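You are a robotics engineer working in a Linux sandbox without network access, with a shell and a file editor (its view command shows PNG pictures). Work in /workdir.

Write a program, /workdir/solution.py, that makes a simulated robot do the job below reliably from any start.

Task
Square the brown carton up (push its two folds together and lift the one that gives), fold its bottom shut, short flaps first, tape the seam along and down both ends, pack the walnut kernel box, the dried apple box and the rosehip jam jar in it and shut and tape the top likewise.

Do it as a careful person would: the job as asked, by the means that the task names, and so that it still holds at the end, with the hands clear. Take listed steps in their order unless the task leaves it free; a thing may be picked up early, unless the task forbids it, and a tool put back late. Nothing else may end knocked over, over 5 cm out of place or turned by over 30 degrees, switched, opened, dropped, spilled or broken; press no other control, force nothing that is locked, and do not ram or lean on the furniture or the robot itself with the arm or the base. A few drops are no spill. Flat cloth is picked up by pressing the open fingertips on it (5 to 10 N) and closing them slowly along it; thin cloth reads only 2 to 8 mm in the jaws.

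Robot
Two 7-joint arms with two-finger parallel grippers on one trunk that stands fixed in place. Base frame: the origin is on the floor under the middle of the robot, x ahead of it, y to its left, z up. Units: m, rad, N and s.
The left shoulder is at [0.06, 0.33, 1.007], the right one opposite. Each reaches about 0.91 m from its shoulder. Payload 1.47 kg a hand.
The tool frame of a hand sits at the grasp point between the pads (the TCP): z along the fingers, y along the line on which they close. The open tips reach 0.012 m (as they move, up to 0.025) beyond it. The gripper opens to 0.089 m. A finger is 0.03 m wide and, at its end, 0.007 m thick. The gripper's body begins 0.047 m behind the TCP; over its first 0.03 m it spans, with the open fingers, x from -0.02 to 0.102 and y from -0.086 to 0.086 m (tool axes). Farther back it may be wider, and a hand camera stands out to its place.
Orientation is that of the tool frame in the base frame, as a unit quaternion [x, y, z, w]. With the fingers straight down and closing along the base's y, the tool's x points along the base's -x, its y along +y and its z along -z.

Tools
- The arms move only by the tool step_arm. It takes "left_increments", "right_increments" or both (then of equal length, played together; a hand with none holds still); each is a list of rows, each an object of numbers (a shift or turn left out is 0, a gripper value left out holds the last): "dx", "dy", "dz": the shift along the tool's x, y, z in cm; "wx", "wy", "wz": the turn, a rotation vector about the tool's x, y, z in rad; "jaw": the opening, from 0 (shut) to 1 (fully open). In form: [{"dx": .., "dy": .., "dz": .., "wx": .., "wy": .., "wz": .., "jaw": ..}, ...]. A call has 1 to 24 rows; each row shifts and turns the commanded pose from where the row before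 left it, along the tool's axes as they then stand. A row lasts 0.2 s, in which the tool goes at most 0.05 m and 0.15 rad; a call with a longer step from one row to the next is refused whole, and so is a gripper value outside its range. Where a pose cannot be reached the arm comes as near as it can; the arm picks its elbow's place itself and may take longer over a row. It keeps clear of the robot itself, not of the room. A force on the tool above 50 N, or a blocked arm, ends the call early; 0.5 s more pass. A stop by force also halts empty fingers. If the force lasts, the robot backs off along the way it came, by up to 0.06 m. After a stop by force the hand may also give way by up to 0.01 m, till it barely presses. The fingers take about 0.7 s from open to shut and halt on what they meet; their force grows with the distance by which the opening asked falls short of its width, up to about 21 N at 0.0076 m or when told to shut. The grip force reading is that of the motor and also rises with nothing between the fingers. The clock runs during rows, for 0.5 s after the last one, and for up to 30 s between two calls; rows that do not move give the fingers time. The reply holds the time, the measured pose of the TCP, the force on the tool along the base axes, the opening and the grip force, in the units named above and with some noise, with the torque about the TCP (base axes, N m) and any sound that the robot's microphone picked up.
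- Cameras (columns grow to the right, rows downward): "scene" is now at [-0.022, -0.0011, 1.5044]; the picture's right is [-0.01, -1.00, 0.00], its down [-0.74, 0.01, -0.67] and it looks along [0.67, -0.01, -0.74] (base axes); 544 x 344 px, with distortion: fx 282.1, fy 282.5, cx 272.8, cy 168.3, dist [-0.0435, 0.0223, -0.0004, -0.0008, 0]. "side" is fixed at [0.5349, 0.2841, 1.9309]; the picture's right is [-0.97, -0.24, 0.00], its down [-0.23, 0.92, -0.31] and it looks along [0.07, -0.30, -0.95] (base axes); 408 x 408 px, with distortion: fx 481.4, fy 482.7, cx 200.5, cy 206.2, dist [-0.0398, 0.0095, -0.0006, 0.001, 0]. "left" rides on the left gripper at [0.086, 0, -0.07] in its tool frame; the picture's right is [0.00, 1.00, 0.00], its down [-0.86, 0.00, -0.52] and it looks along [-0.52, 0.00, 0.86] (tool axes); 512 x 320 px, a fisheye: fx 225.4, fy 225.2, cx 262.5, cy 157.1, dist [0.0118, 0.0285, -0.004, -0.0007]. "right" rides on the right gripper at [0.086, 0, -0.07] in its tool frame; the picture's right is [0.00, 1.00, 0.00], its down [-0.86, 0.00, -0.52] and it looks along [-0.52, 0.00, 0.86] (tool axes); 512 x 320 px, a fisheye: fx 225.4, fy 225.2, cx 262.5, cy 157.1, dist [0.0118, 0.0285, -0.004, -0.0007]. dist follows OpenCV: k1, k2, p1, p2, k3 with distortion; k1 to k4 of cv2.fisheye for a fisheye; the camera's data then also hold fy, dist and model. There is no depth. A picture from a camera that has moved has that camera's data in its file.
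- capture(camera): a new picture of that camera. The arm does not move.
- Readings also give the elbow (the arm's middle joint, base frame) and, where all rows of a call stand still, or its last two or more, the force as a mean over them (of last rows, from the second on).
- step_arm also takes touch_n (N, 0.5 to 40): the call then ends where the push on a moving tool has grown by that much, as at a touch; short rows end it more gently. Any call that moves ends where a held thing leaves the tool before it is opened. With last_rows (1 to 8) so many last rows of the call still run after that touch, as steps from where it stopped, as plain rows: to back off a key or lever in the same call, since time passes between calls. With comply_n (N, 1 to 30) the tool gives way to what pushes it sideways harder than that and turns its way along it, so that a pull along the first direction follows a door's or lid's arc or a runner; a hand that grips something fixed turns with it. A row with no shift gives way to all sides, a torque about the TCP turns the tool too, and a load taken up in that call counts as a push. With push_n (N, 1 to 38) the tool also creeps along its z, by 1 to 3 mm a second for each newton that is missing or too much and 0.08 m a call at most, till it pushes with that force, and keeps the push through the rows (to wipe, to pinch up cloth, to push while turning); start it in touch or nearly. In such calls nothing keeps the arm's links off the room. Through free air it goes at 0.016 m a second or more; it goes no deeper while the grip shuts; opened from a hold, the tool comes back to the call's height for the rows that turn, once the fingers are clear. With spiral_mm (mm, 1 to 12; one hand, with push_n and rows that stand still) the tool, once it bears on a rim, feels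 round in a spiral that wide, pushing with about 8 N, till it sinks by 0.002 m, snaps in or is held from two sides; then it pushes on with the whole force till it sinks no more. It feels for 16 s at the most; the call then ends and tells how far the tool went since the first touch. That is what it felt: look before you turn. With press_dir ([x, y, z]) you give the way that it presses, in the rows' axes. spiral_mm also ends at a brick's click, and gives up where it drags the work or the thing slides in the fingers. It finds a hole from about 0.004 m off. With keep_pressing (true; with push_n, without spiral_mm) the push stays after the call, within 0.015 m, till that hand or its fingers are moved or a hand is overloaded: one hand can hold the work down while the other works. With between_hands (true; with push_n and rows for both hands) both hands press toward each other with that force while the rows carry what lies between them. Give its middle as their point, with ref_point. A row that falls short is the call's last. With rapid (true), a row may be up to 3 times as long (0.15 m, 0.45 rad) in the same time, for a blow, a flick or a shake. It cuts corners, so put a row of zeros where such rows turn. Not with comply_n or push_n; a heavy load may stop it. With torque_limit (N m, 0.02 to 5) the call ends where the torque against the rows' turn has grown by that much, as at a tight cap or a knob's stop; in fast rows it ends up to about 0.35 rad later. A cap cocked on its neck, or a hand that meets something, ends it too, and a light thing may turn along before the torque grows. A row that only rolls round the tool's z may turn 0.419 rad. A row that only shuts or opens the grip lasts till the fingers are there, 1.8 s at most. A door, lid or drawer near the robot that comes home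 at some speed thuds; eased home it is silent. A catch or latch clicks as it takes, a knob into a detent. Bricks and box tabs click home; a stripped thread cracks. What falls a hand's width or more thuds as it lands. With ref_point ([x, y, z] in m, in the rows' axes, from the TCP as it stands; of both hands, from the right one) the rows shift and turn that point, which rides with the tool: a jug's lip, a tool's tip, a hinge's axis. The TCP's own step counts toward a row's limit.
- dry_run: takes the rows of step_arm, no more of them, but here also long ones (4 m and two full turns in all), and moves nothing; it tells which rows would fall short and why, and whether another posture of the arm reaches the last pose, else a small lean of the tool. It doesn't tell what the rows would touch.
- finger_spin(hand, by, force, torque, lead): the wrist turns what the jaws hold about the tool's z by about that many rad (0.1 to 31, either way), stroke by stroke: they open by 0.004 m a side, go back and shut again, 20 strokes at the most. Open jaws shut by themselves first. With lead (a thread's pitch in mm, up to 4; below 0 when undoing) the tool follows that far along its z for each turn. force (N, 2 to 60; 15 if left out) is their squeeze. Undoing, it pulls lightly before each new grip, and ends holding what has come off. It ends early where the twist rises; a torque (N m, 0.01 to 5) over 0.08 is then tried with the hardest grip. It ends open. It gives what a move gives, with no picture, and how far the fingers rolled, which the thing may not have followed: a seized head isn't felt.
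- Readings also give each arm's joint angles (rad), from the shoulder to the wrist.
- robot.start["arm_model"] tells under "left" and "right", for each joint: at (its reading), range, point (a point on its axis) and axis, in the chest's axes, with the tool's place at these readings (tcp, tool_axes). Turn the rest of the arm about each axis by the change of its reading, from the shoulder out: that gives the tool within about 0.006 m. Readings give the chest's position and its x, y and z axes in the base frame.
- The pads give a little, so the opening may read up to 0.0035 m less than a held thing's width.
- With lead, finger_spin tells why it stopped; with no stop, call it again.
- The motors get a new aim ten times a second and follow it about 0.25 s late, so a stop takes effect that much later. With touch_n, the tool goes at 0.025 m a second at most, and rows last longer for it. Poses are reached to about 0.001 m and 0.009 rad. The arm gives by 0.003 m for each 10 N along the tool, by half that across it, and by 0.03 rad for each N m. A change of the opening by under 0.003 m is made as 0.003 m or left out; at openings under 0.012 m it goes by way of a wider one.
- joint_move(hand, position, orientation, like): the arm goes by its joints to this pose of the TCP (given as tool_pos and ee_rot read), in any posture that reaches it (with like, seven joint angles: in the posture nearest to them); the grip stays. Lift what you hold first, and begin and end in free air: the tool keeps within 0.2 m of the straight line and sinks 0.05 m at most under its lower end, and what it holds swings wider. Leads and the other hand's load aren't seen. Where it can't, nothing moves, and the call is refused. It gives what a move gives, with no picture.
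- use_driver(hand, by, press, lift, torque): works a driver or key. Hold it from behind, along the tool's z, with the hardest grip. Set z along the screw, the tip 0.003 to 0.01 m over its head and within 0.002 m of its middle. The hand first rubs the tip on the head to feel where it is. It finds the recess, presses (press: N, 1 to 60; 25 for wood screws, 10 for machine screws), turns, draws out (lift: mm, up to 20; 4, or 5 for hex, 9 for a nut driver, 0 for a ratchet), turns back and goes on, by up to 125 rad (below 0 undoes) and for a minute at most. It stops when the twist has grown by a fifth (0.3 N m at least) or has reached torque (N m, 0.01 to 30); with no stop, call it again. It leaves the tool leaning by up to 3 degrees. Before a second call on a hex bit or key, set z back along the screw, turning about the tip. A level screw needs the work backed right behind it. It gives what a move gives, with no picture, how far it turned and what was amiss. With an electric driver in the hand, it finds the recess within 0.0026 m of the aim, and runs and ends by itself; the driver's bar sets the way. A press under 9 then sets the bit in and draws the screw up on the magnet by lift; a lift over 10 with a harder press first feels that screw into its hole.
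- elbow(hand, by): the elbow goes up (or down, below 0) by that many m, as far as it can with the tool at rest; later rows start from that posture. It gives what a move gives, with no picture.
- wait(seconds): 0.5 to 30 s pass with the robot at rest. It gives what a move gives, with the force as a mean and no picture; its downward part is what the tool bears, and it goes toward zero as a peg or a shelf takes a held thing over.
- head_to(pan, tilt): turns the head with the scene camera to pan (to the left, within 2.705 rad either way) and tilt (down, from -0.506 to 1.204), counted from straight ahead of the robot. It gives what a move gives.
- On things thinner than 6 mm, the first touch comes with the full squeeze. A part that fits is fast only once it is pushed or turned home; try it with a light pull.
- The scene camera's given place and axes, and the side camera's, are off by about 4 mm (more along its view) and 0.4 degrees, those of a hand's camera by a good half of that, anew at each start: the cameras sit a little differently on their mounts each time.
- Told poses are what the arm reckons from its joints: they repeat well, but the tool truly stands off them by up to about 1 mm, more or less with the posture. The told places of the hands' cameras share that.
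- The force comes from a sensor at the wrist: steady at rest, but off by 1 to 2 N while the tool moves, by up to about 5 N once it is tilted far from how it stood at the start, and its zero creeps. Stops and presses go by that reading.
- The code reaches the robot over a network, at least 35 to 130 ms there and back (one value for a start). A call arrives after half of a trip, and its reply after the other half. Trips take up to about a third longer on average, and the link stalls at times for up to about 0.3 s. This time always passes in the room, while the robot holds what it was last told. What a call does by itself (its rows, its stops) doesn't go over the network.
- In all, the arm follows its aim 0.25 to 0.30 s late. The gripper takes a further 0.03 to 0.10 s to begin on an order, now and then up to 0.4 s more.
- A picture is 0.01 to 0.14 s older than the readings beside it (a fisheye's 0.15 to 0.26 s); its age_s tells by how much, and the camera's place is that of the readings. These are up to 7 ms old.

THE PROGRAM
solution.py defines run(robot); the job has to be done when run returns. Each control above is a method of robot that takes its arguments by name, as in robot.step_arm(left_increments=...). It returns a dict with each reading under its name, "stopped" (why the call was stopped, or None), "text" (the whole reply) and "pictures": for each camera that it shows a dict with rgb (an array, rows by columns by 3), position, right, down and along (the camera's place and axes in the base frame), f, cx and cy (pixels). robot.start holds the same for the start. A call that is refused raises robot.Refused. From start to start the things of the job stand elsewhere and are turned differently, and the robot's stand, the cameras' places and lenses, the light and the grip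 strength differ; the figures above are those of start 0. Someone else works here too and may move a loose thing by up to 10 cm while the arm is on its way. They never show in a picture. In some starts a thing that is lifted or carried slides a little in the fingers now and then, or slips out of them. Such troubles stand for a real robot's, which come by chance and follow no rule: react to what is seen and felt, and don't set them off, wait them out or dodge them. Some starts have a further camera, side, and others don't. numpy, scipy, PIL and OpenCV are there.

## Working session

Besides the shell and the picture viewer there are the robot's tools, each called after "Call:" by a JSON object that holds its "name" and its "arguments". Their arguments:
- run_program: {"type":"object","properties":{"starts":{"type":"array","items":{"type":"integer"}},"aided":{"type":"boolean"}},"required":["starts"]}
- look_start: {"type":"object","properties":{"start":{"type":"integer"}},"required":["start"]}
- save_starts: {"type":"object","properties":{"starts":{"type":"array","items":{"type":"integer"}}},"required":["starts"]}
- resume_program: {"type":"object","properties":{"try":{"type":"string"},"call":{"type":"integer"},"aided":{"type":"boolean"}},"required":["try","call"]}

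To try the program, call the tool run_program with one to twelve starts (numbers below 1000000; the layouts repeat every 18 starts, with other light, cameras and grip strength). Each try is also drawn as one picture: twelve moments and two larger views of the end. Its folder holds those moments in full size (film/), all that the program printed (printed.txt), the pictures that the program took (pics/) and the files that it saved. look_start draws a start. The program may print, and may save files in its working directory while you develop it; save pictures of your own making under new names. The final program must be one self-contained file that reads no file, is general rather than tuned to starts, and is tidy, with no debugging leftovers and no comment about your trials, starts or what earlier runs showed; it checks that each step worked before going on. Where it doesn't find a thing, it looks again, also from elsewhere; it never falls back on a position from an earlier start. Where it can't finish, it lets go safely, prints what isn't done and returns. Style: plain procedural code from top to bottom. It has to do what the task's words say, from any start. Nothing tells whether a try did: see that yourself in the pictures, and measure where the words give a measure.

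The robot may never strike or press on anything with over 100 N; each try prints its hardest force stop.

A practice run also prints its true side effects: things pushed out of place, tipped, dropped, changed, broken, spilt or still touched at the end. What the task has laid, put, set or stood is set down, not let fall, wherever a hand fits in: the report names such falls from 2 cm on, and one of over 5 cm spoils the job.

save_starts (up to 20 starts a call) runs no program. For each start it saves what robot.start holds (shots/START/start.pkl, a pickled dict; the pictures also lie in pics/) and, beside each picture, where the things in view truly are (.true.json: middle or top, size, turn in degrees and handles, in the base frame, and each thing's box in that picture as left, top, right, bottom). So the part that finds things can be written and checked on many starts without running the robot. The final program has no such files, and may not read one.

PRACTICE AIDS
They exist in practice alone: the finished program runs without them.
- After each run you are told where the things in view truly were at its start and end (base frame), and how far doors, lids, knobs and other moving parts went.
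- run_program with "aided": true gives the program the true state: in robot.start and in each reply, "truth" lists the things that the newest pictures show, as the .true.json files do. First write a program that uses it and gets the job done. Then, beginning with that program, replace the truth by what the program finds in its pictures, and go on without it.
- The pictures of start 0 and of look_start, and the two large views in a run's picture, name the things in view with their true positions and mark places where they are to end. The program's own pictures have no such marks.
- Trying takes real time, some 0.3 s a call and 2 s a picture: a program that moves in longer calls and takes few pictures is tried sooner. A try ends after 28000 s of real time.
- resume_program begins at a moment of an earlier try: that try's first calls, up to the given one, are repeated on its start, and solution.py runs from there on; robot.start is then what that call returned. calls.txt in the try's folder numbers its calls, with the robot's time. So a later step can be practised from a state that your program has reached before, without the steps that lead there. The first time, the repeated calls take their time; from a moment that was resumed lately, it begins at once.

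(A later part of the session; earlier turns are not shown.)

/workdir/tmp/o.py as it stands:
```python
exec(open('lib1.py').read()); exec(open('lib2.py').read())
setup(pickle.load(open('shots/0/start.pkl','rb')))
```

```bash
cd /workdir; ls; ls src tmp | head -80
```

```text
kin.py
lib0.py
lib1.py
lib2.py
pics
runs
shots
solution.py
src
start0
tmp
src:
a_core.py

tmp:
a.png
b.png
col.py
e1.py
fit.py
lay.py
m.py
mont.py
o.py
p1.py
p2.py
scenes0.png
scenes1.png
side0.png
truth.py
v.py
```

```bash
cd /workdir; cat src/a_core.py
```

```text
"""Makes up a flat carton, tapes its bottom, packs three goods in it and tapes its top.

A pose is a pair (position, rotation matrix) in the base frame. The carton's axes are
ex (across the seam, away from the robot) and ey (along the seam, to the left).
"""
import cv2
import numpy as np
from scipy.spatial.transform import Rotation

X, Y, Z = np.eye(3)
HANDS = ('left', 'right')
TIP = np.array([0, 0, 0.025])           # end of the shut fingers, in the tool's axes
FULL_JAW = 0.0887

link = {}       # the robot and what it told last
aim = {}        # the commanded pose of each hand
arms = {}       # the joints of each arm


class GiveUp(Exception):
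    """A step of the job cannot be done."""


# ---------------------------------------------------------------- geometry

def vec(*values):
    return np.array(values, float)


def unit(v):
    return np.asarray(v, float) / np.linalg.norm(v)


def sin(degrees):
    return np.sin(np.radians(degrees))


def cos(degrees):
    return np.cos(np.radians(degrees))


def turn(axis, degrees):
    return cv2.Rodrigues(np.asarray(axis, float) * np.radians(degrees))[0]


def turn_vector(rotation):
    return Rotation.from_matrix(rotation).as_rotvec()


def heading_of(v):
    return float(np.degrees(np.arctan2(v[1], v[0])))


def wrap(degrees, period=360):
    return (degrees + period / 2) % period - period / 2


def pointing(heading, down=0):
    return vec(cos(heading) * cos(down), sin(heading) * cos(down), -sin(down))


def axes(heading):
    return pointing(heading), pointing(heading + 90)


def tool(fingers, camera):
    """The orientation with the fingers along one direction and the camera toward another."""
    z = unit(fingers)
    y = unit(np.cross(z, camera))
    return np.column_stack([np.cross(y, z), y, z])


def placed(point, rotation, spot=TIP):
    """The pose that brings a spot of the tool to a point."""
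    return point - rotation @ spot, rotation


def tip_on(point, normal, rotation):
    """The pose in which the shut fingertips touch a face at a point."""
    half = 0.015 * abs(normal @ rotation[:, 0]) + 0.006 * abs(normal @ rotation[:, 1])
    return placed(point + half * normal, rotation)


def shifted(pose, by):
    return pose[0] + by, pose[1]


def backed(pose, by):
    return pose[0] - by * pose[1][:, 2], pose[1]


def tip_reach(width):
    """How far the fingertips reach beyond the grasp point at an opening."""
    return float(np.interp(width, [0, 0.02, 0.04, 0.06, 0.075, FULL_JAW],
                           [0.025, 0.0245, 0.023, 0.02, 0.0165, 0.012]))


def between(a, b, part):
    swing = Rotation.from_rotvec(turn_vector(a[1].T @ b[1]) * part).as_matrix()
    return a[0] + (b[0] - a[0]) * part, a[1] @ swing


def steps_needed(a, b, step, swing):
    return max(1, int(np.ceil(max(np.linalg.norm(b[0] - a[0]) / step,
                                  np.linalg.norm(turn_vector(a[1].T @ b[1])) / swing))))


# ---------------------------------------------------------------- the arms

def read_arms(start):
    chest = np.array(start['chest position'])
    for hand, model in start['arm_model'].items():
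        arms[hand] = dict(at=np.array(model['at']), limits=np.array(model['range']),
                          points=np.array(model['point']) + chest,
                          axes=np.array([unit(a) for a in model['axis']]),
                          tcp=np.array(model['tcp']) + chest,
                          rotation=Rotation.from_matrix(np.array(model['tool_axes']).T).as_matrix())


def forward(hand, joints):
    """The tool's pose and the joints' points and axes at these joint angles."""
    arm = arms[hand]
    rotation, shift = np.eye(3), np.zeros(3)
    points, directions = np.zeros((7, 3)), np.zeros((7, 3))
    for i in range(7):
        points[i], directions[i] = rotation @ arm['points'][i] + shift, rotation @ arm['axes'][i]
        swing = cv2.Rodrigues(directions[i] * (joints[i] - arm['at'][i]))[0]
        rotation, shift = swing @ rotation, swing @ (shift - points[i]) + points[i]
    return (rotation @ arm['tcp'] + shift, rotation @ arm['rotation']), points, directions


def solve(hand, target, joints, rounds=15):
    """The joint angles nearest to the given ones that reach a pose, and by how much they miss."""
    low, high = arms[hand]['limits'].T
    for _ in range(rounds + 1):
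        (position, rotation), points, directions = forward(hand, joints)
        error = np.r_[target[0] - position, 0.3 * turn_vector(target[1] @ rotation.T)]
        miss = np.linalg.norm(error)
        if miss < 1e-4:
            break
        jacobian = np.vstack([np.cross(directions, position - points).T, 0.3 * directions.T])
        change = jacobian.T @ np.linalg.solve(jacobian @ jacobian.T + (1e-5 + 0.02 * miss) * np.eye(6), error)
        joints = np.clip(joints + change * min(1, 0.4 / np.abs(change).max()), low + 0.02, high - 0.02)
    return joints, miss


def can_follow(hand, path):
    """Whether the arm gets along these poses from where it is, short of its limits."""
    low, high = arms[hand]['limits'].T
    joints, last = np.array(reading(hand, 'joint angles')), aim[hand]
    for target in path:
        count = steps_needed(last, target, 0.05, 0.25)
        for i in range(count):
            joints, miss = solve(hand, between(last, target, (i + 1) / count), joints)
            if miss > 1e-3 or joints[3] < 0.6 or min((joints - low).min(), (high - joints).min()) < 0.1:
                return False
        last = target
    return True


# ---------------------------------------------------------------- moving

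def call(name, **arguments):
    link['reply'] = getattr(link['robot'], name)(**arguments)
    return link['reply']


def reading(hand, name):
    return link['reply'][hand + '_' + name]


def pose_of(hand):
    return np.array(reading(hand, 'tool_pos')), Rotation.from_quat(reading(hand, 'ee_rot')).as_matrix()


def force_on(hand):
    return np.array(reading(hand, 'wrist_force'))


def tip_of(hand):
    position, rotation = pose_of(hand)
    return position + rotation @ TIP


def move(left=None, right=None, step=0.04, swing=0.13, rest=0, left_jaw=None, right_jaw=None, touch=None):
    """Takes each hand through its poses, in step with the other. True if a touch ended it."""
    paths = {hand: path if isinstance(path, list) else [path]
             for hand, path in zip(HANDS, (left, right)) if path is not None}
    jaws = dict(left=left_jaw, right=right_jaw)
    poses, last = {hand: [] for hand in paths}, dict(aim)
    for i in range(max(len(path) for path in paths.values())):
        targets = {hand: path[min(i, len(path) - 1)] for hand, path in paths.items()}
        count = max(steps_needed(last[hand], targets[hand], step, swing) for hand in paths)
        for hand in paths:
            poses[hand] += [between(last[hand], targets[hand], (j + 1) / count) for j in range(count)]
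        last = targets
    for hand in paths:
        poses[hand] += [last[hand]] * rest
    for first in range(0, len(poses[hand]), 24):
        arguments = {} if touch is None else {'touch_n': touch}
        for hand in paths:
            rows = arguments[hand + '_increments'] = []
            for target in poses[hand][first:first + 24]:
                position, rotation = aim[hand]
                values = np.r_[100 * rotation.T @ (target[0] - position), turn_vector(rotation.T @ target[1])]
                rows.append(dict(zip(('dx', 'dy', 'dz', 'wx', 'wy', 'wz'), np.round(values, 6).tolist())))
                if jaws[hand] is not None:
                    rows[-1]['jaw'] = min(1.0, float(jaws[hand]) / FULL_JAW)
                aim[hand] = target
        reply = call('step_arm', **arguments)
        if reply['stopped']:
            aim.update({hand: pose_of(hand) for hand in HANDS})
            if touch is not None and 'as was asked' in reply['stopped']:
                return True
            raise GiveUp('the arms were stopped: ' + reply['stopped'])
        for hand in paths:
            if hand + ' hand out of reach' in reply['text']:
                wanted, aim[hand] = aim[hand], pose_of(hand)
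                if np.linalg.norm(wanted[0] - aim[hand][0]) > 0.015:
                    raise GiveUp('the %s hand cannot reach its place' % hand)
    return False


def go(hand, path, jaw=None, **options):
    return move(**{hand: path, hand + '_jaw': jaw}, **options)


def shift(hand, by, **options):
    return go(hand, shifted(aim[hand], by), **options)


def grip(hand, opening):
    """Sets the jaws, waits for them and tells their opening."""
    go(hand, aim[hand], jaw=opening, rest=5)
    return reading(hand, 'width')


def feel(hand, by, force=2.0):
    """Moves slowly until the hand touches something. True if it did."""
    return shift(hand, by, step=0.003, touch=force)


def steady_force(hand):
    go(hand, aim[hand], rest=3)
    return force_on(hand)


def press(hand, direction, force, zero, depth=0.03):
    """Leans along a direction until the hand pushes with this force. True if it does."""
    gone = 0
    for _ in range(8):
        missing = force + (force_on(hand) - zero) @ direction
        if abs(missing) < 1.5:
            return True
        more = float(np.clip(0.0007 * missing, -0.008, min(0.008, depth - gone)))
        gone += more
        shift(hand, more * direction, step=0.004, rest=3)
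    return False


def raise_elbow(hand):
    call('elbow', hand=hand, by=0.3)
    aim[hand] = pose_of(hand)


def home_pose(hand):
    return vec(0.36, 0.6 if hand == 'left' else -0.6, 1.1), tool(-Z, X)


def unwind(hand):
    """Puts the arm, which is at its home place, into the posture that all steps begin from."""
    side = 1 if hand == 'left' else -1
    position, rotation = home_pose(hand)
    joints, _ = solve(hand, home_pose(hand), vec(0.7 * side, 0, 0, 1.7, 0, 1.5, 0.7 * side), 60)
    call('joint_move', hand=hand, position=position.tolist(), like=joints.tolist(),
         orientation=Rotation.from_matrix(rotation).as_quat().tolist())
    aim[hand] = pose_of(hand)
```

```bash
cd /workdir; cat kin.py; cat lib2.py; cat tmp/col.py; cat tmp/v.py; cat tmp/m.py; ls runs | tail -5; cat shots/0/pics/*scene.true.json | head -c 3000; ls shots/0 shots/0/pics
```

```text
import numpy as np, pickle, cv2
from scipy.spatial.transform import Rotation as Rot
from scipy.optimize import least_squares
np.set_printoptions(precision=4,suppress=True,linewidth=160)
def project(pic,P):
    P=np.atleast_2d(P)-pic['position']
    x,y,z=P@pic['right'],P@pic['down'],P@pic['along']
    k=pic['dist']
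    if pic['model']=='fisheye':
        r=np.hypot(x,y)+1e-12; t=np.arctan2(r,z); t2=t*t
        s=t*(1+t2*(k[0]+t2*(k[1]+t2*(k[2]+t2*k[3]))))/r
        u,v=x*s,y*s
    else:
        a,b=x/z,y/z; r2=a*a+b*b; s=1+r2*(k[0]+r2*(k[1]+r2*k[4]))
        u=a*s+2*k[2]*a*b+k[3]*(r2+2*a*a); v=b*s+k[2]*(r2+2*b*b)+2*k[3]*a*b
    return np.column_stack([pic['cx']+pic['f']*u,pic['cy']+pic['fy']*v])
def rays(pic,uv):
    uv=np.atleast_2d(np.array(uv,float)); u=(uv[:,0]-pic['cx'])/pic['f']; v=(uv[:,1]-pic['cy'])/pic['fy']; k=pic['dist']
    if pic['model']=='fisheye':
        rd=np.hypot(u,v)+1e-12; t=rd.copy()
        for _ in range(12):
            t2=t*t; t=rd/(1+t2*(k[0]+t2*(k[1]+t2*(k[2]+t2*k[3]))))
        d=np.column_stack([u/rd*np.sin(t),v/rd*np.sin(t),np.cos(t)])
    else:
        K=np.eye(3); n=cv2.undistortPoints(np.column_stack([u,v])[:,None],K,np.array(k))[:,0]
        d=np.column_stack([n,np.ones(len(n))]); d/=np.linalg.norm(d,axis=1)[:,None]
    return d@np.array([pic['right'],pic['down'],pic['along']])
def onz(pic,uv,z):
    d=rays(pic,uv); return pic['position']+d*((z-pic['position'][2])/d[:,2])[:,None]
def tri(obs):
    A=np.zeros((3,3));b=np.zeros(3)
    for pic,uv in obs:
        d=rays(pic,uv)[0]; M=np.eye(3)-np.outer(d,d); A+=M; b+=M@pic['position']
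    p=np.linalg.solve(A,b); return p,[float(np.round(np.linalg.norm(project(pic,p)[0]-uv),1)) for pic,uv in obs]
def loadpic(path):
    import json
    path=path.replace('.png','')
    d=json.load(open(path+'.json'))
    d={k:(np.array(v) if isinstance(v,list) else v) for k,v in d.items()}
    d['rgb']=cv2.imread(path+'.png')[...,::-1].copy(); return d
def ortho(pic,o,ex,ey,xr,yr,res=0.0005,grid=0.02):
    xs=np.arange(xr[0],xr[1],res); ys=np.arange(yr[1],yr[0],-res)
    X,Y=np.meshgrid(xs,ys); P=np.array(o)+X[...,None]*np.array(ex)+Y[...,None]*np.array(ey)
    uv=project(pic,P.reshape(-1,3)).reshape(*X.shape,2).astype(np.float32)
    im=cv2.remap(pic['rgb'],uv[...,0],uv[...,1],cv2.INTER_CUBIC)[...,::-1].copy()
    if grid:
        for gx in np.arange(np.ceil(xr[0]/grid)*grid,xr[1],grid):
            c=int(round((gx-xr[0])/res)); cv2.putText(im,'%.0f'%(gx*1000),(c-10,12),0,0.35,(0,255,255),1)
            for gy in np.arange(np.ceil(yr[0]/grid)*grid,yr[1],grid):
                r=int(round((yr[1]-gy)/res)); cv2.circle(im,(c,r),1,(0,255,0),-1)
                cv2.putText(im,'%.0f'%(gy*1000),(0,r+3),0,0.35,(0,255,255),1)
    return im
X,Y,Z=np.eye(3)
CMD={}
def sync(h=None):
    for k in ([h] if h else ['left','right']): CMD[k]=pose(k)
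def slerp(a,b,s):
    return a[0]+(b[0]-a[0])*s, a[1]@Rot.from_rotvec(rotvec(a[1].T@b[1])*s).as_matrix()
def go(left=None,right=None,v=0.04,w=0.13,jl=None,jr=None,rest=0,quiet=False,**k):
    "left/right: list of (p,R) way points"
    paths={h:(p if isinstance(p,list) else [p]) for h,p in (('left',left),('right',right)) if p is not None}
    n=max(len(p) for p in paths.values()); last={h:CMD[h] for h in paths}; seq={h:[] for h in paths}
    for i in range(n):
        nxt={}
        for h,p in paths.items():
            t=p[min(i,len(p)-1)]; nxt[h]=(np.array(t[0],float),last[h][1] if t[1] is None else t[1])
        m=max(1,int(np.ceil(max(max(np.linalg.norm(nxt[h][0]-last[h][0])/v,np.linalg.norm(rotvec(last[h][1].T@nxt[h][1]))/w) for h in paths))))
        for h in paths: seq[h]+=[slerp(last[h],nxt[h],(j+1)/m) for j in range(m)]
        last=nxt
    for h in paths: seq[h]+=[last[h]]*rest
    N=len(next(iter(seq.values())))
    for i in range(0,N,24):
        a={}; before=dict(CMD)
        for h in paths:
            rs=[]; c=CMD[h]
            for t in seq[h][i:i+24]:
                d=c[1].T@(t[0]-c[0])*100; rv=rotvec(c[1].T@t[1])
                o=dict(zip(['dx','dy','dz','wx','wy','wz'],[round(float(x),6) for x in list(d)+list(rv)])); c=t
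                j=jl if h=='left' else jr
                if j is not None:o['jaw']=j
                rs.append(o)
            a[h+'_increments']=rs; CMD[h]=c
        r=S['r']=S['robot'].step_arm(**a,**k)
        if r['stopped'] or 'push_n' in k or 'out of reach' in r['text']:
            for h in paths: sync(h)
            if r['stopped']: break
    if not quiet: show(list(paths))
    return r
def show(hs=('left','right'),tag='',q=False):
    r=S['r']
    print(tag,'t%.0f'%r['time_s'],*['%s %s d%s F%s'%(h[0],np.round(pose(h)[0],3).tolist(),np.round((pose(h)[0]-CMD[h][0])*1000).astype(int).tolist(),r[h+'_wrist_force'])+(' q%s'%np.round(r[h+'_joint angles'],1).tolist() if q else '') for h in hs],*[l[:100] for l in r['text'].split('\n') if l.split(':')[0] not in KNOWN and not l.startswith(('left_','right_')) and 'allow a turn' not in l])
def JM(h,t,like=None):
    jm(h,t[0],t[1],like); CMD[h]=(np.array(t[0],float),t[1])
def at(p,R,c): return (np.array(p,float)-R@np.array(c,float),R)
def off(h,d): return (CMD[h][0]+np.array(d,float),CMD[h][1])
def begin(robot):
    S['robot']=robot; setup(robot.start); sync()
def tr(name):
    for t in S['tr']:
        if t['name']==name: return t
def ang(tag='',cam='side'):
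    cap(cam); t=[x for x in S['tr'] if x['name'] in('brown carton left wall','brown carton right wall')]
    t=t[0]['now'] if t else 180-(tr('brown carton back wall') or {'now':999})['now']
    fl=' '.join('%s=%.0f'%(''.join(w[0] for w in x['name'].split()[2:4]),x['now']) for x in S['tr'] if 'flap' in x['name'] and abs(x['now'])>0.9)
    r=S['r']; c=tr('brown carton') or {}; print(tag,'th %.1f'%t,c.get('centre'),c.get('yaw'),c.get('tilt'),fl,'Fl',r['left_wrist_force'],'Fr',r['right_wrist_force']); return t
ROLLER=V(-0.195,-0.034,0)
def gunR(elev,head=0.0):
    "elev 90 = gun vertical; less: handle leans ahead (+y for head 0)"
    e=np.radians(elev); z=V(np.cos(head),np.sin(head),0); t=np.cross(Z,z)
    x=t*np.cos(e)+Z*np.sin(e)
    return np.column_stack([x,np.cross(z,x),z])
def gun(p,elev,head=0.0): return at(p,gunR(elev,head),ROLLER)
def FT(h='right'):
    r=S['r']; return 'F%s T%s w%.4f'%(r[h+'_wrist_force'],r[h+'_wrist_torque'],r[h+'_width'])
def others():
    return [ {k:v for k,v in t.items() if k!='box'} for t in S['tr'] if 'tape' in t['name']]
def part(n): return tr('brown carton '+n)
def allt():
    T={}
    for c in ('side','scene','left','right'):
        cap(c)
        for t in S['tr']: T[t['name']]=t
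        if all('brown carton '+w in T for w in ('left wall','right wall','back wall','left bottom flap','right bottom flap','front bottom flap','back bottom flap')) and 'brown carton' in T: break
    S['tr']=list(T.values())
def dump(keys=('wall','bottom flap')):
    for t in S['tr']:
        if 'centre' in t and (t['name']=='brown carton' or any(k in t['name'] for k in keys)): print(t['name'][13:],t['centre'],t.get('pivot'),t.get('axis'),t.get('now'))

def dense(path,v=0.04,w=0.2):
    out=[path[0]]
    for b in path[1:]:
        a=out[-1]; m=max(1,int(np.ceil(max(np.linalg.norm(b[0]-a[0])/v,np.linalg.norm(rotvec(a[1].T@b[1]))/w))))
        out+=[slerp(a,b,(j+1)/m) for j in range(m)]
    return out
def rate(h,q,path):
    "worst margin along the path when tracked from q"
    lim=S['arm'][h]['lim']; worst=9; qs=[]; why=''
    for t in path:
        q1,e,el=ik(h,t[0],t[1],q,it=12)
        p0,R0,P,A=fk(h,q1); J=np.vstack([np.cross(A,p0-P).T,0.3*A.T]); sv=np.linalg.svd(J,compute_uv=False)[-1]
        m={'lim':min((q1-lim[:,0]).min(),(lim[:,1]-q1).min()),'sing':sv*8,'elbow':(el[2]-0.93)*3,'in':(el[1]*(1 if h=='left' else -1)-0.08)*4,'err':1-e*500}
        k=min(m,key=m.get)
        if m[k]<worst: worst=m[k]; why=k
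        q=q1; qs.append(q)
        if e>0.01: break
    return worst,why,qs
def seeds(h,t,n=24):
    rng=np.random.default_rng(0); lim=S['arm'][h]['lim']; out=[]
    for i in range(n):
        q0=np.array([rng.uniform(-1.2,1.2),rng.uniform(0.1,1),rng.uniform(-1.2,1.2),1.6,rng.uniform(-2.8,2.8),rng.uniform(-1,2),rng.uniform(-2.8,2.8)])
        q,e,el=ik(h,t[0],t[1],q0,it=40)
        if e<1e-3 and not any(np.abs(q-o).max()<0.25 for o in out): out.append(q)
    return out
def plan(h,path,verbose=True,n=24):
    d=dense(path); res=sorted(((*rate(h,q,d),q) for q in seeds(h,d[0],n)),key=lambda r:-r[0])
    if not res:
        print('plan: no posture'); return -9,None
    r=res[0]
    if verbose: print('plan',h,'%.2f'%r[0],r[1],np.round(r[3],1).tolist(),'->',np.round(r[2][-1],1).tolist())
    return r[0],r[3]
def stage(h,path):
    m,q=plan(h,path); 
    r=S['r']=S['robot'].joint_move(hand=h,position=[float(x) for x in path[0][0]],orientation=[float(x) for x in Rot.from_matrix(path[0][1]).as_quat()],like=[float(x) for x in q]); CMD[h]=path[0]
    if np.abs(np.array(r[h+'_joint angles'])-q).max()>0.3 or 'leant' in r['text']: show([h],'STAGE',q=True)
def hdir(heading,down):
    h,d=np.radians([heading,down]); return V(np.cos(h)*np.cos(d),np.sin(h)*np.cos(d),-np.sin(d))
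def cframe(end='bottom'):
    allt(); f=np.array(tr('brown carton')['centre']); b=np.array(part('back wall')['centre']); l=np.array(part('left wall')['centre']); r=np.array(part('right wall')['centre'])
    c=(f+b+l+r)/4; c[2]+=0.048; ey=l-r; ey[2]=0; ey=unit(ey); return c,np.cross(ey,Z),ey
def flat(z,s):
    "finger with its broad face up/down; s=+1 camera on the left of z, -1 on the right"
    x=unit(np.cross(Z,z))*s; return np.column_stack([x,np.cross(z,x),z])
def chk(h,path): 
    r=rate(h,np.array(S['r'][h+'_joint angles']),dense([CMD[h]]+path)); print('chk',h,'%.2f'%r[0],r[1]); return r[0]
TIP=V(0,0,0.025)
def cframe():
    T={}
    for cam in ('side','scene','left','right'):
        cap(cam)
        for t in S['tr']: T[t['name']]=t
        if 'brown carton' in T and 'brown carton back wall' in T: break
    S['tr']=list(T.values()); f=tr('brown carton'); c=(np.array(f['centre'])+np.array(part('back wall')['centre']))/2; c[2]+=0.048
    a=np.radians(f['yaw']); ey=V(np.cos(a),np.sin(a),0); ey*=np.sign(ey[1]); return c,np.cross(ey,Z),ey
exec(open('tmp/o.py').read())
def hand_sph(w,gun_=False):
    t=tipz(w); s=[]
    for g in (1,-1):
        for x in (0.008,-0.008):
            for z in (t-0.006,t-0.022,t-0.038): s.append((x,g*(w/2+0.004),z,0.007))
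        s+=[(0,g*(0.024+0.42*w),-0.035,0.015),(0,g*(0.037+0.4*w),-0.06,0.014),(0,g*0.022,-0.075,0.03),(0,g*0.018,-0.115,0.035)]
    s+=[(0,0,z,0.043) for z in (-0.15,-0.19,-0.24,-0.29)]+[(-0.04,0,-0.098,0.02),(0.092,0,-0.078,0.02),(0.06,0,-0.1,0.012)]
    if gun_: s+=[(x,0,0,0.018) for x in (0,0.03,0.06,0.085)]+[(-0.092+0.028*np.cos(a),0.026+0.028*np.sin(a),0.003,0.032) for a in np.arange(6)*1.047]+[(x,-0.025,z,0.014) for x in (-0.15,-0.175) for z in (-0.014,0.02)]
    return np.array(s)
def arm_sph(h,q,w=0.0,gun_=False):
    p,R,P,A=fk(h,q); s=hand_sph(w,gun_); o=[np.c_[p+s[:,:3]@R.T,s[:,3]]]
    knee=P[5]+A[4]*((P[3]-P[5])@A[4])*0.65
    for a,b,r in ((P[6],P[5],0.05),(P[5],knee,0.048),(knee,P[3],0.055),(P[3],P[2]*0.7+P[1]*0.3,0.06),(P[2]*0.7+P[1]*0.3,P[1],0.062)):
        o.append([[*(a+(b-a)*k),r] for k in np.linspace(0,1,5)])
    return np.vstack(o)
def gap(a,b): return (np.linalg.norm(a[:,None,:3]-b[None,:,:3],axis=2)-a[:,None,3]-b[None,:,3]).min()
def best(h,path,n=24):
    d=dense(path); res=sorted(((*rate(h,q,d),q) for q in seeds(h,d[0],n)),key=lambda r:-r[0])
    return res
def f(r): return '%.2f %s %s'%(r[0],r[1],np.round(r[3],1).tolist()) 
import sys,glob,cv2,numpy as np
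# usage: v.py run  spec...   spec = cam[:index[:x0,y0,x1,y1]] ; height H
run=sorted(glob.glob('runs/%s_*'%sys.argv[1]))[0]; H=int(sys.argv[2]); cols=int(sys.argv[3]); ims=[]
for s in sys.argv[4:]:
    s=s.split(':'); fs=sorted(glob.glob(run+'/pics/*_%s.png'%s[0])) if s[0]!='film' else sorted(glob.glob(run+'/film/*.png'))
    idx=[-1] if len(s)<2 or s[1]=='' else (range(len(fs)) if s[1]=='all' else [int(i) for i in s[1].split(',')])
    for i in idx:
        f=fs[i]; im=cv2.imread(f)
        if len(s)>2: x0,y0,x1,y1=map(int,s[2].split(',')); im=im[y0:y1,x0:x1]
        k=H/im.shape[0]; im=cv2.resize(im,(int(im.shape[1]*k),H),interpolation=cv2.INTER_CUBIC if k>1 else cv2.INTER_AREA)
        cv2.putText(im,f.split('/')[-1][:-4],(3,14),0,0.45,(0,255,255),1); ims.append(im)
rows=[np.hstack(ims[i:i+cols]) for i in range(0,len(ims),cols)]; W=max(r.shape[1] for r in rows)
cv2.imwrite('tmp/a.png',np.vstack([np.pad(r,((0,0),(0,W-r.shape[1]),(0,0))) for r in rows]))
import sys,cv2,numpy as np,glob
# usage: m.py out cols scale files...
out,cols,sc=sys.argv[1],int(sys.argv[2]),float(sys.argv[3])
ims=[]
for f in sys.argv[4:]:
    im=cv2.imread(f); im=cv2.resize(im,None,fx=sc,fy=sc,interpolation=cv2.INTER_CUBIC if sc>1 else cv2.INTER_AREA)
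    cv2.putText(im,f.split('/')[-1][:-4],(5,15),0,0.5,(0,255,255),1); ims.append(im)
H=max(i.shape[0] for i in ims);W=max(i.shape[1] for i in ims)
ims=[cv2.copyMakeBorder(i,0,H-i.shape[0],0,W-i.shape[1],0) for i in ims]
while len(ims)%cols: ims.append(np.zeros_like(ims[0]))
cv2.imwrite(out,np.vstack([np.hstack(ims[i:i+cols]) for i in range(0,len(ims),cols)]))
033_start0
034_start0
035_start0
036_start0
037_start0
{"time_s": 0.0, "things": [{"name": "brown carton", "centre": [0.674, -0.18, 0.742], "size": [0.2, 0.096, 0.004], "yaw": -90.0, "tilt": 0, "foot_top_z": [0.74, 0.743]}, {"name": "walnut kernel box", "centre": [0.626, 0.177, 0.769], "size": [0.085, 0.052, 0.04], "yaw": -15.0, "tilt": 0, "foot_top_z": [0.749, 0.789], "box": [206, 160, 231, 188]}, {"name": "brown carton inside", "top": [0.632, -0.18, 0.813], "size": [0.188, 0.128], "yaw": -90.0}, {"name": "dried apple box", "centre": [0.601, 0.085, 0.767], "size": [0.095, 0.055, 0.036], "yaw": -10.0, "tilt": 0, "foot_top_z": [0.749, 0.785], "box": [233, 165, 256, 194]}, {"name": "rosehip jam jar", "centre": [0.65, 0.266, 0.781], "size": [0.052, 0.052, 0.064], "yaw": -5.0, "tilt": 0, "foot_top_z": [0.749, 0.813], "box": [185, 155, 203, 178]}, {"name": "brown carton left bottom flap", "centre": [0.595, -0.15, 0.748], "handles": [[0.567, -0.172, 0.749]], "moves": "turns", "axis": [0.0, -1.0, 0.03], "pivot": [0.63, -0.15, 0.748], "now": 0.0, "shut_open": [90.0, 0.0], "box": [294, 175, 335, 193]}, {"name": "brown carton front bottom flap", "centre": [0.591, -0.18, 0.742], "handles": [[0.563, -0.148, 0.742]], "moves": "turns", "axis": [0.0, 1.0, 0.0], "pivot": [0.626, -0.18, 0.742], "now": 0.0, "shut_open": [90.0, 0.0], "box": [294, 178, 352, 194]}, {"name": "brown carton back bottom flap", "centre": [0.591, -0.32, 0.751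], "handles": [[0.563, -0.352, 0.751]], "moves": "turns", "axis": [0.0, -1.0, 0.0], "pivot": [0.626, -0.32, 0.751], "now": 0.0, "shut_open": [90.0, 0.0], "box": [333, 175, 394, 192]}, {"name": "brown carton left wall", "centre": [0.674, -0.15, 0.748], "moves": "turns", "axis": [-1.0, 0.0, 0.0], "pivot": [0.674, -0.22, 0.749], "now": 2.0, "shut_open": [90.0, 0.0], "box": [291, 156, 332, 177]}, {"name": "brown carton back wall", "centre": [0.674, -0.32, 0.751], "moves": "turns", "axis": [-1.0, 0.0, 0.0], "pivot": [0.674, -0.42, 0.749], "now": 178.0, "shut_open": [90.0, 0.0], "box": [328, 156, 389, 177]}]}shots/0:
pics
start.pkl

shots/0/pics:
000_left.json
000_left.png
000_left.true.json
000_right.json
000_right.png
000_right.true.json
000_scene.json
000_scene.png
000_scene.true.json
000_side.json
000_side.png
000_side.true.json
```

View /workdir/start0/pics/000_scene.png

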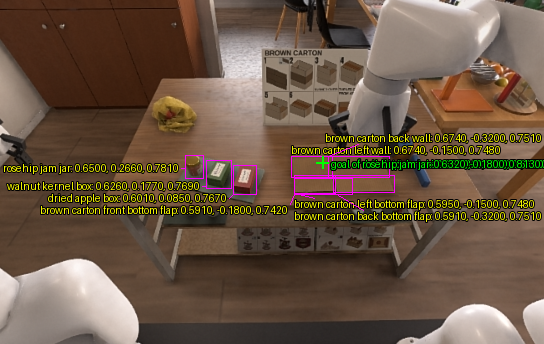

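```bash
cd /workdir; ls runs/010_start0 runs/035_start0; for t in 010 014; do echo "=== $t"; f=$(ls runs/${t}_start0/*.py 2>/dev/null | head -1); [ -n "$f" ] && sed -n '/^def run/,$p' $f; done
```

```text
runs/010_start0:
calls.txt
film
film.png
pics
printed.txt
solution.py

runs/035_start0:
calls.txt
film
film.png
pics
printed.txt
solution.py
=== 010
def run(robot):
    begin(robot)
    a=np.radians(12); RL=frame([0,-np.sin(a),-np.cos(a)],[0,-1,0]); c=V(0,0.006,0.025)
    jaw('left',0)
    JM('left',at([0.666,-0.076,0.80],RL,c))
    a=np.radians(-5); RR=frame([0,np.sin(a),-np.cos(a)],[0,1,0])
    go(at([0.666,-0.076,0.752],RL,c),at([0.666,-0.428,0.80],RR,c),jr=0)
    go(at([0.666,-0.076,0.735],RL,c),v=0.003,touch_n=2)
    go(right=at([0.666,-0.428,0.746],RR,c),v=0.02)
    go(right=at([0.666,-0.39,0.746],RR,c),v=0.005,touch_n=4); cst()
    p0=CMD['right'][0]; l0=CMD['left'][0]; t0=np.radians(2)
    for t,pre in [(3,0.012),(5,0.024),(8,0.032),(14,0.030),(22,0.018),(32,0.010),(42,0.007),(52,0.005)]:
        t=np.radians(t); d=0.14*V(0,np.cos(t0)-np.cos(t),np.sin(t)-np.sin(t0))
        go((l0-Y*pre/2,None),(p0+d+Y*pre/2,None),v=0.008,rest=1); cst(tag='%.0f'%np.degrees(t))
    # tilt left away
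    a=np.radians(30); RL2=frame([0,-np.sin(a),-np.cos(a)],[0,-1,0]); tip=CMD['left'][0]+RL@c
    go(at(tip+Z*0.004,RL2,c))
    for t,pre in [(62,0.004),(72,0.004),(78,0.004)]:
        t=np.radians(t); d=0.14*V(0,np.cos(t0)-np.cos(t),np.sin(t)-np.sin(t0))
        go(None,(p0+d+Y*pre/2,None),v=0.008,rest=1); cst(tag='%.0f'%np.degrees(t))
    go(None,[(p0+0.14*V(0,np.cos(t0)-np.cos(t),np.sin(t)-np.sin(t0)),None) for t in np.radians([65,50,35,25])],v=0.015); cst()
    go(off('left',[0,0.03,0.06]))
    cap('scene')
=== 014
def run(robot):
    begin(robot); t=ang()
    go(off('left',[0,0,0.08]),off('right',[0,-0.1,0.0]),quiet=True)
    a=np.radians(62); hd=V(np.cos(-0.15),np.sin(-0.15),0)
    z=hd*np.sin(a)-Z*np.cos(a); RL=frame(z,np.cross(z,Z))
    c=V(-0.015,0,0.025)
    go(off('left',[-0.15,0,0.05]),quiet=True)
    JM('left',at([0.50,-0.17,0.80],RL,c))
    go([at([0.53,-0.175,0.752],RL,c),at([0.578,-0.18,0.752],RL,c)],v=0.02,jl=0.15)
    go(at([0.575,-0.18,0.73],RL,c),v=0.003,touch_n=3)
    go(off('left',[-0.004,0,-0.008]),v=0.003,rest=3); t=ang()
    B=V(0.666,tr('brown carton')['centre'][1]-0.1,0.744)
    RR=CMD['right'][1]; c=V(0,0.006,0.025)
    def P(t,r=0.14,o=0.0): t=np.radians(t); return B+r*V(0,-np.cos(t),np.sin(t))+o*V(0,-np.sin(t),-np.cos(t))
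    go(None,at(P(30)-Y*0.02,RR,c),quiet=True)
    go(None,[at(P(t)-Z*0.004,RR,c) for t in (30,40,50,60,70,80,88)],v=0.015,rest=3,quiet=True); ang()
    a=np.radians(25); R2=frame([0,np.sin(a),-np.cos(a)],[0,1,0])
    go(None,at(P(88,0.12,0.003),R2,c),v=0.01,rest=3,quiet=True); t=ang()
    if t<70: return
    last=88
    for t in (90,110,90,70,50,90,130,110,90,70,110,150,130,110,90,70):
        go(None,[at(P(x,0.12,0.003),R2,c) for x in np.linspace(last,t,5)[1:]],v=0.015,rest=4,quiet=True); ang(t); last=t
```

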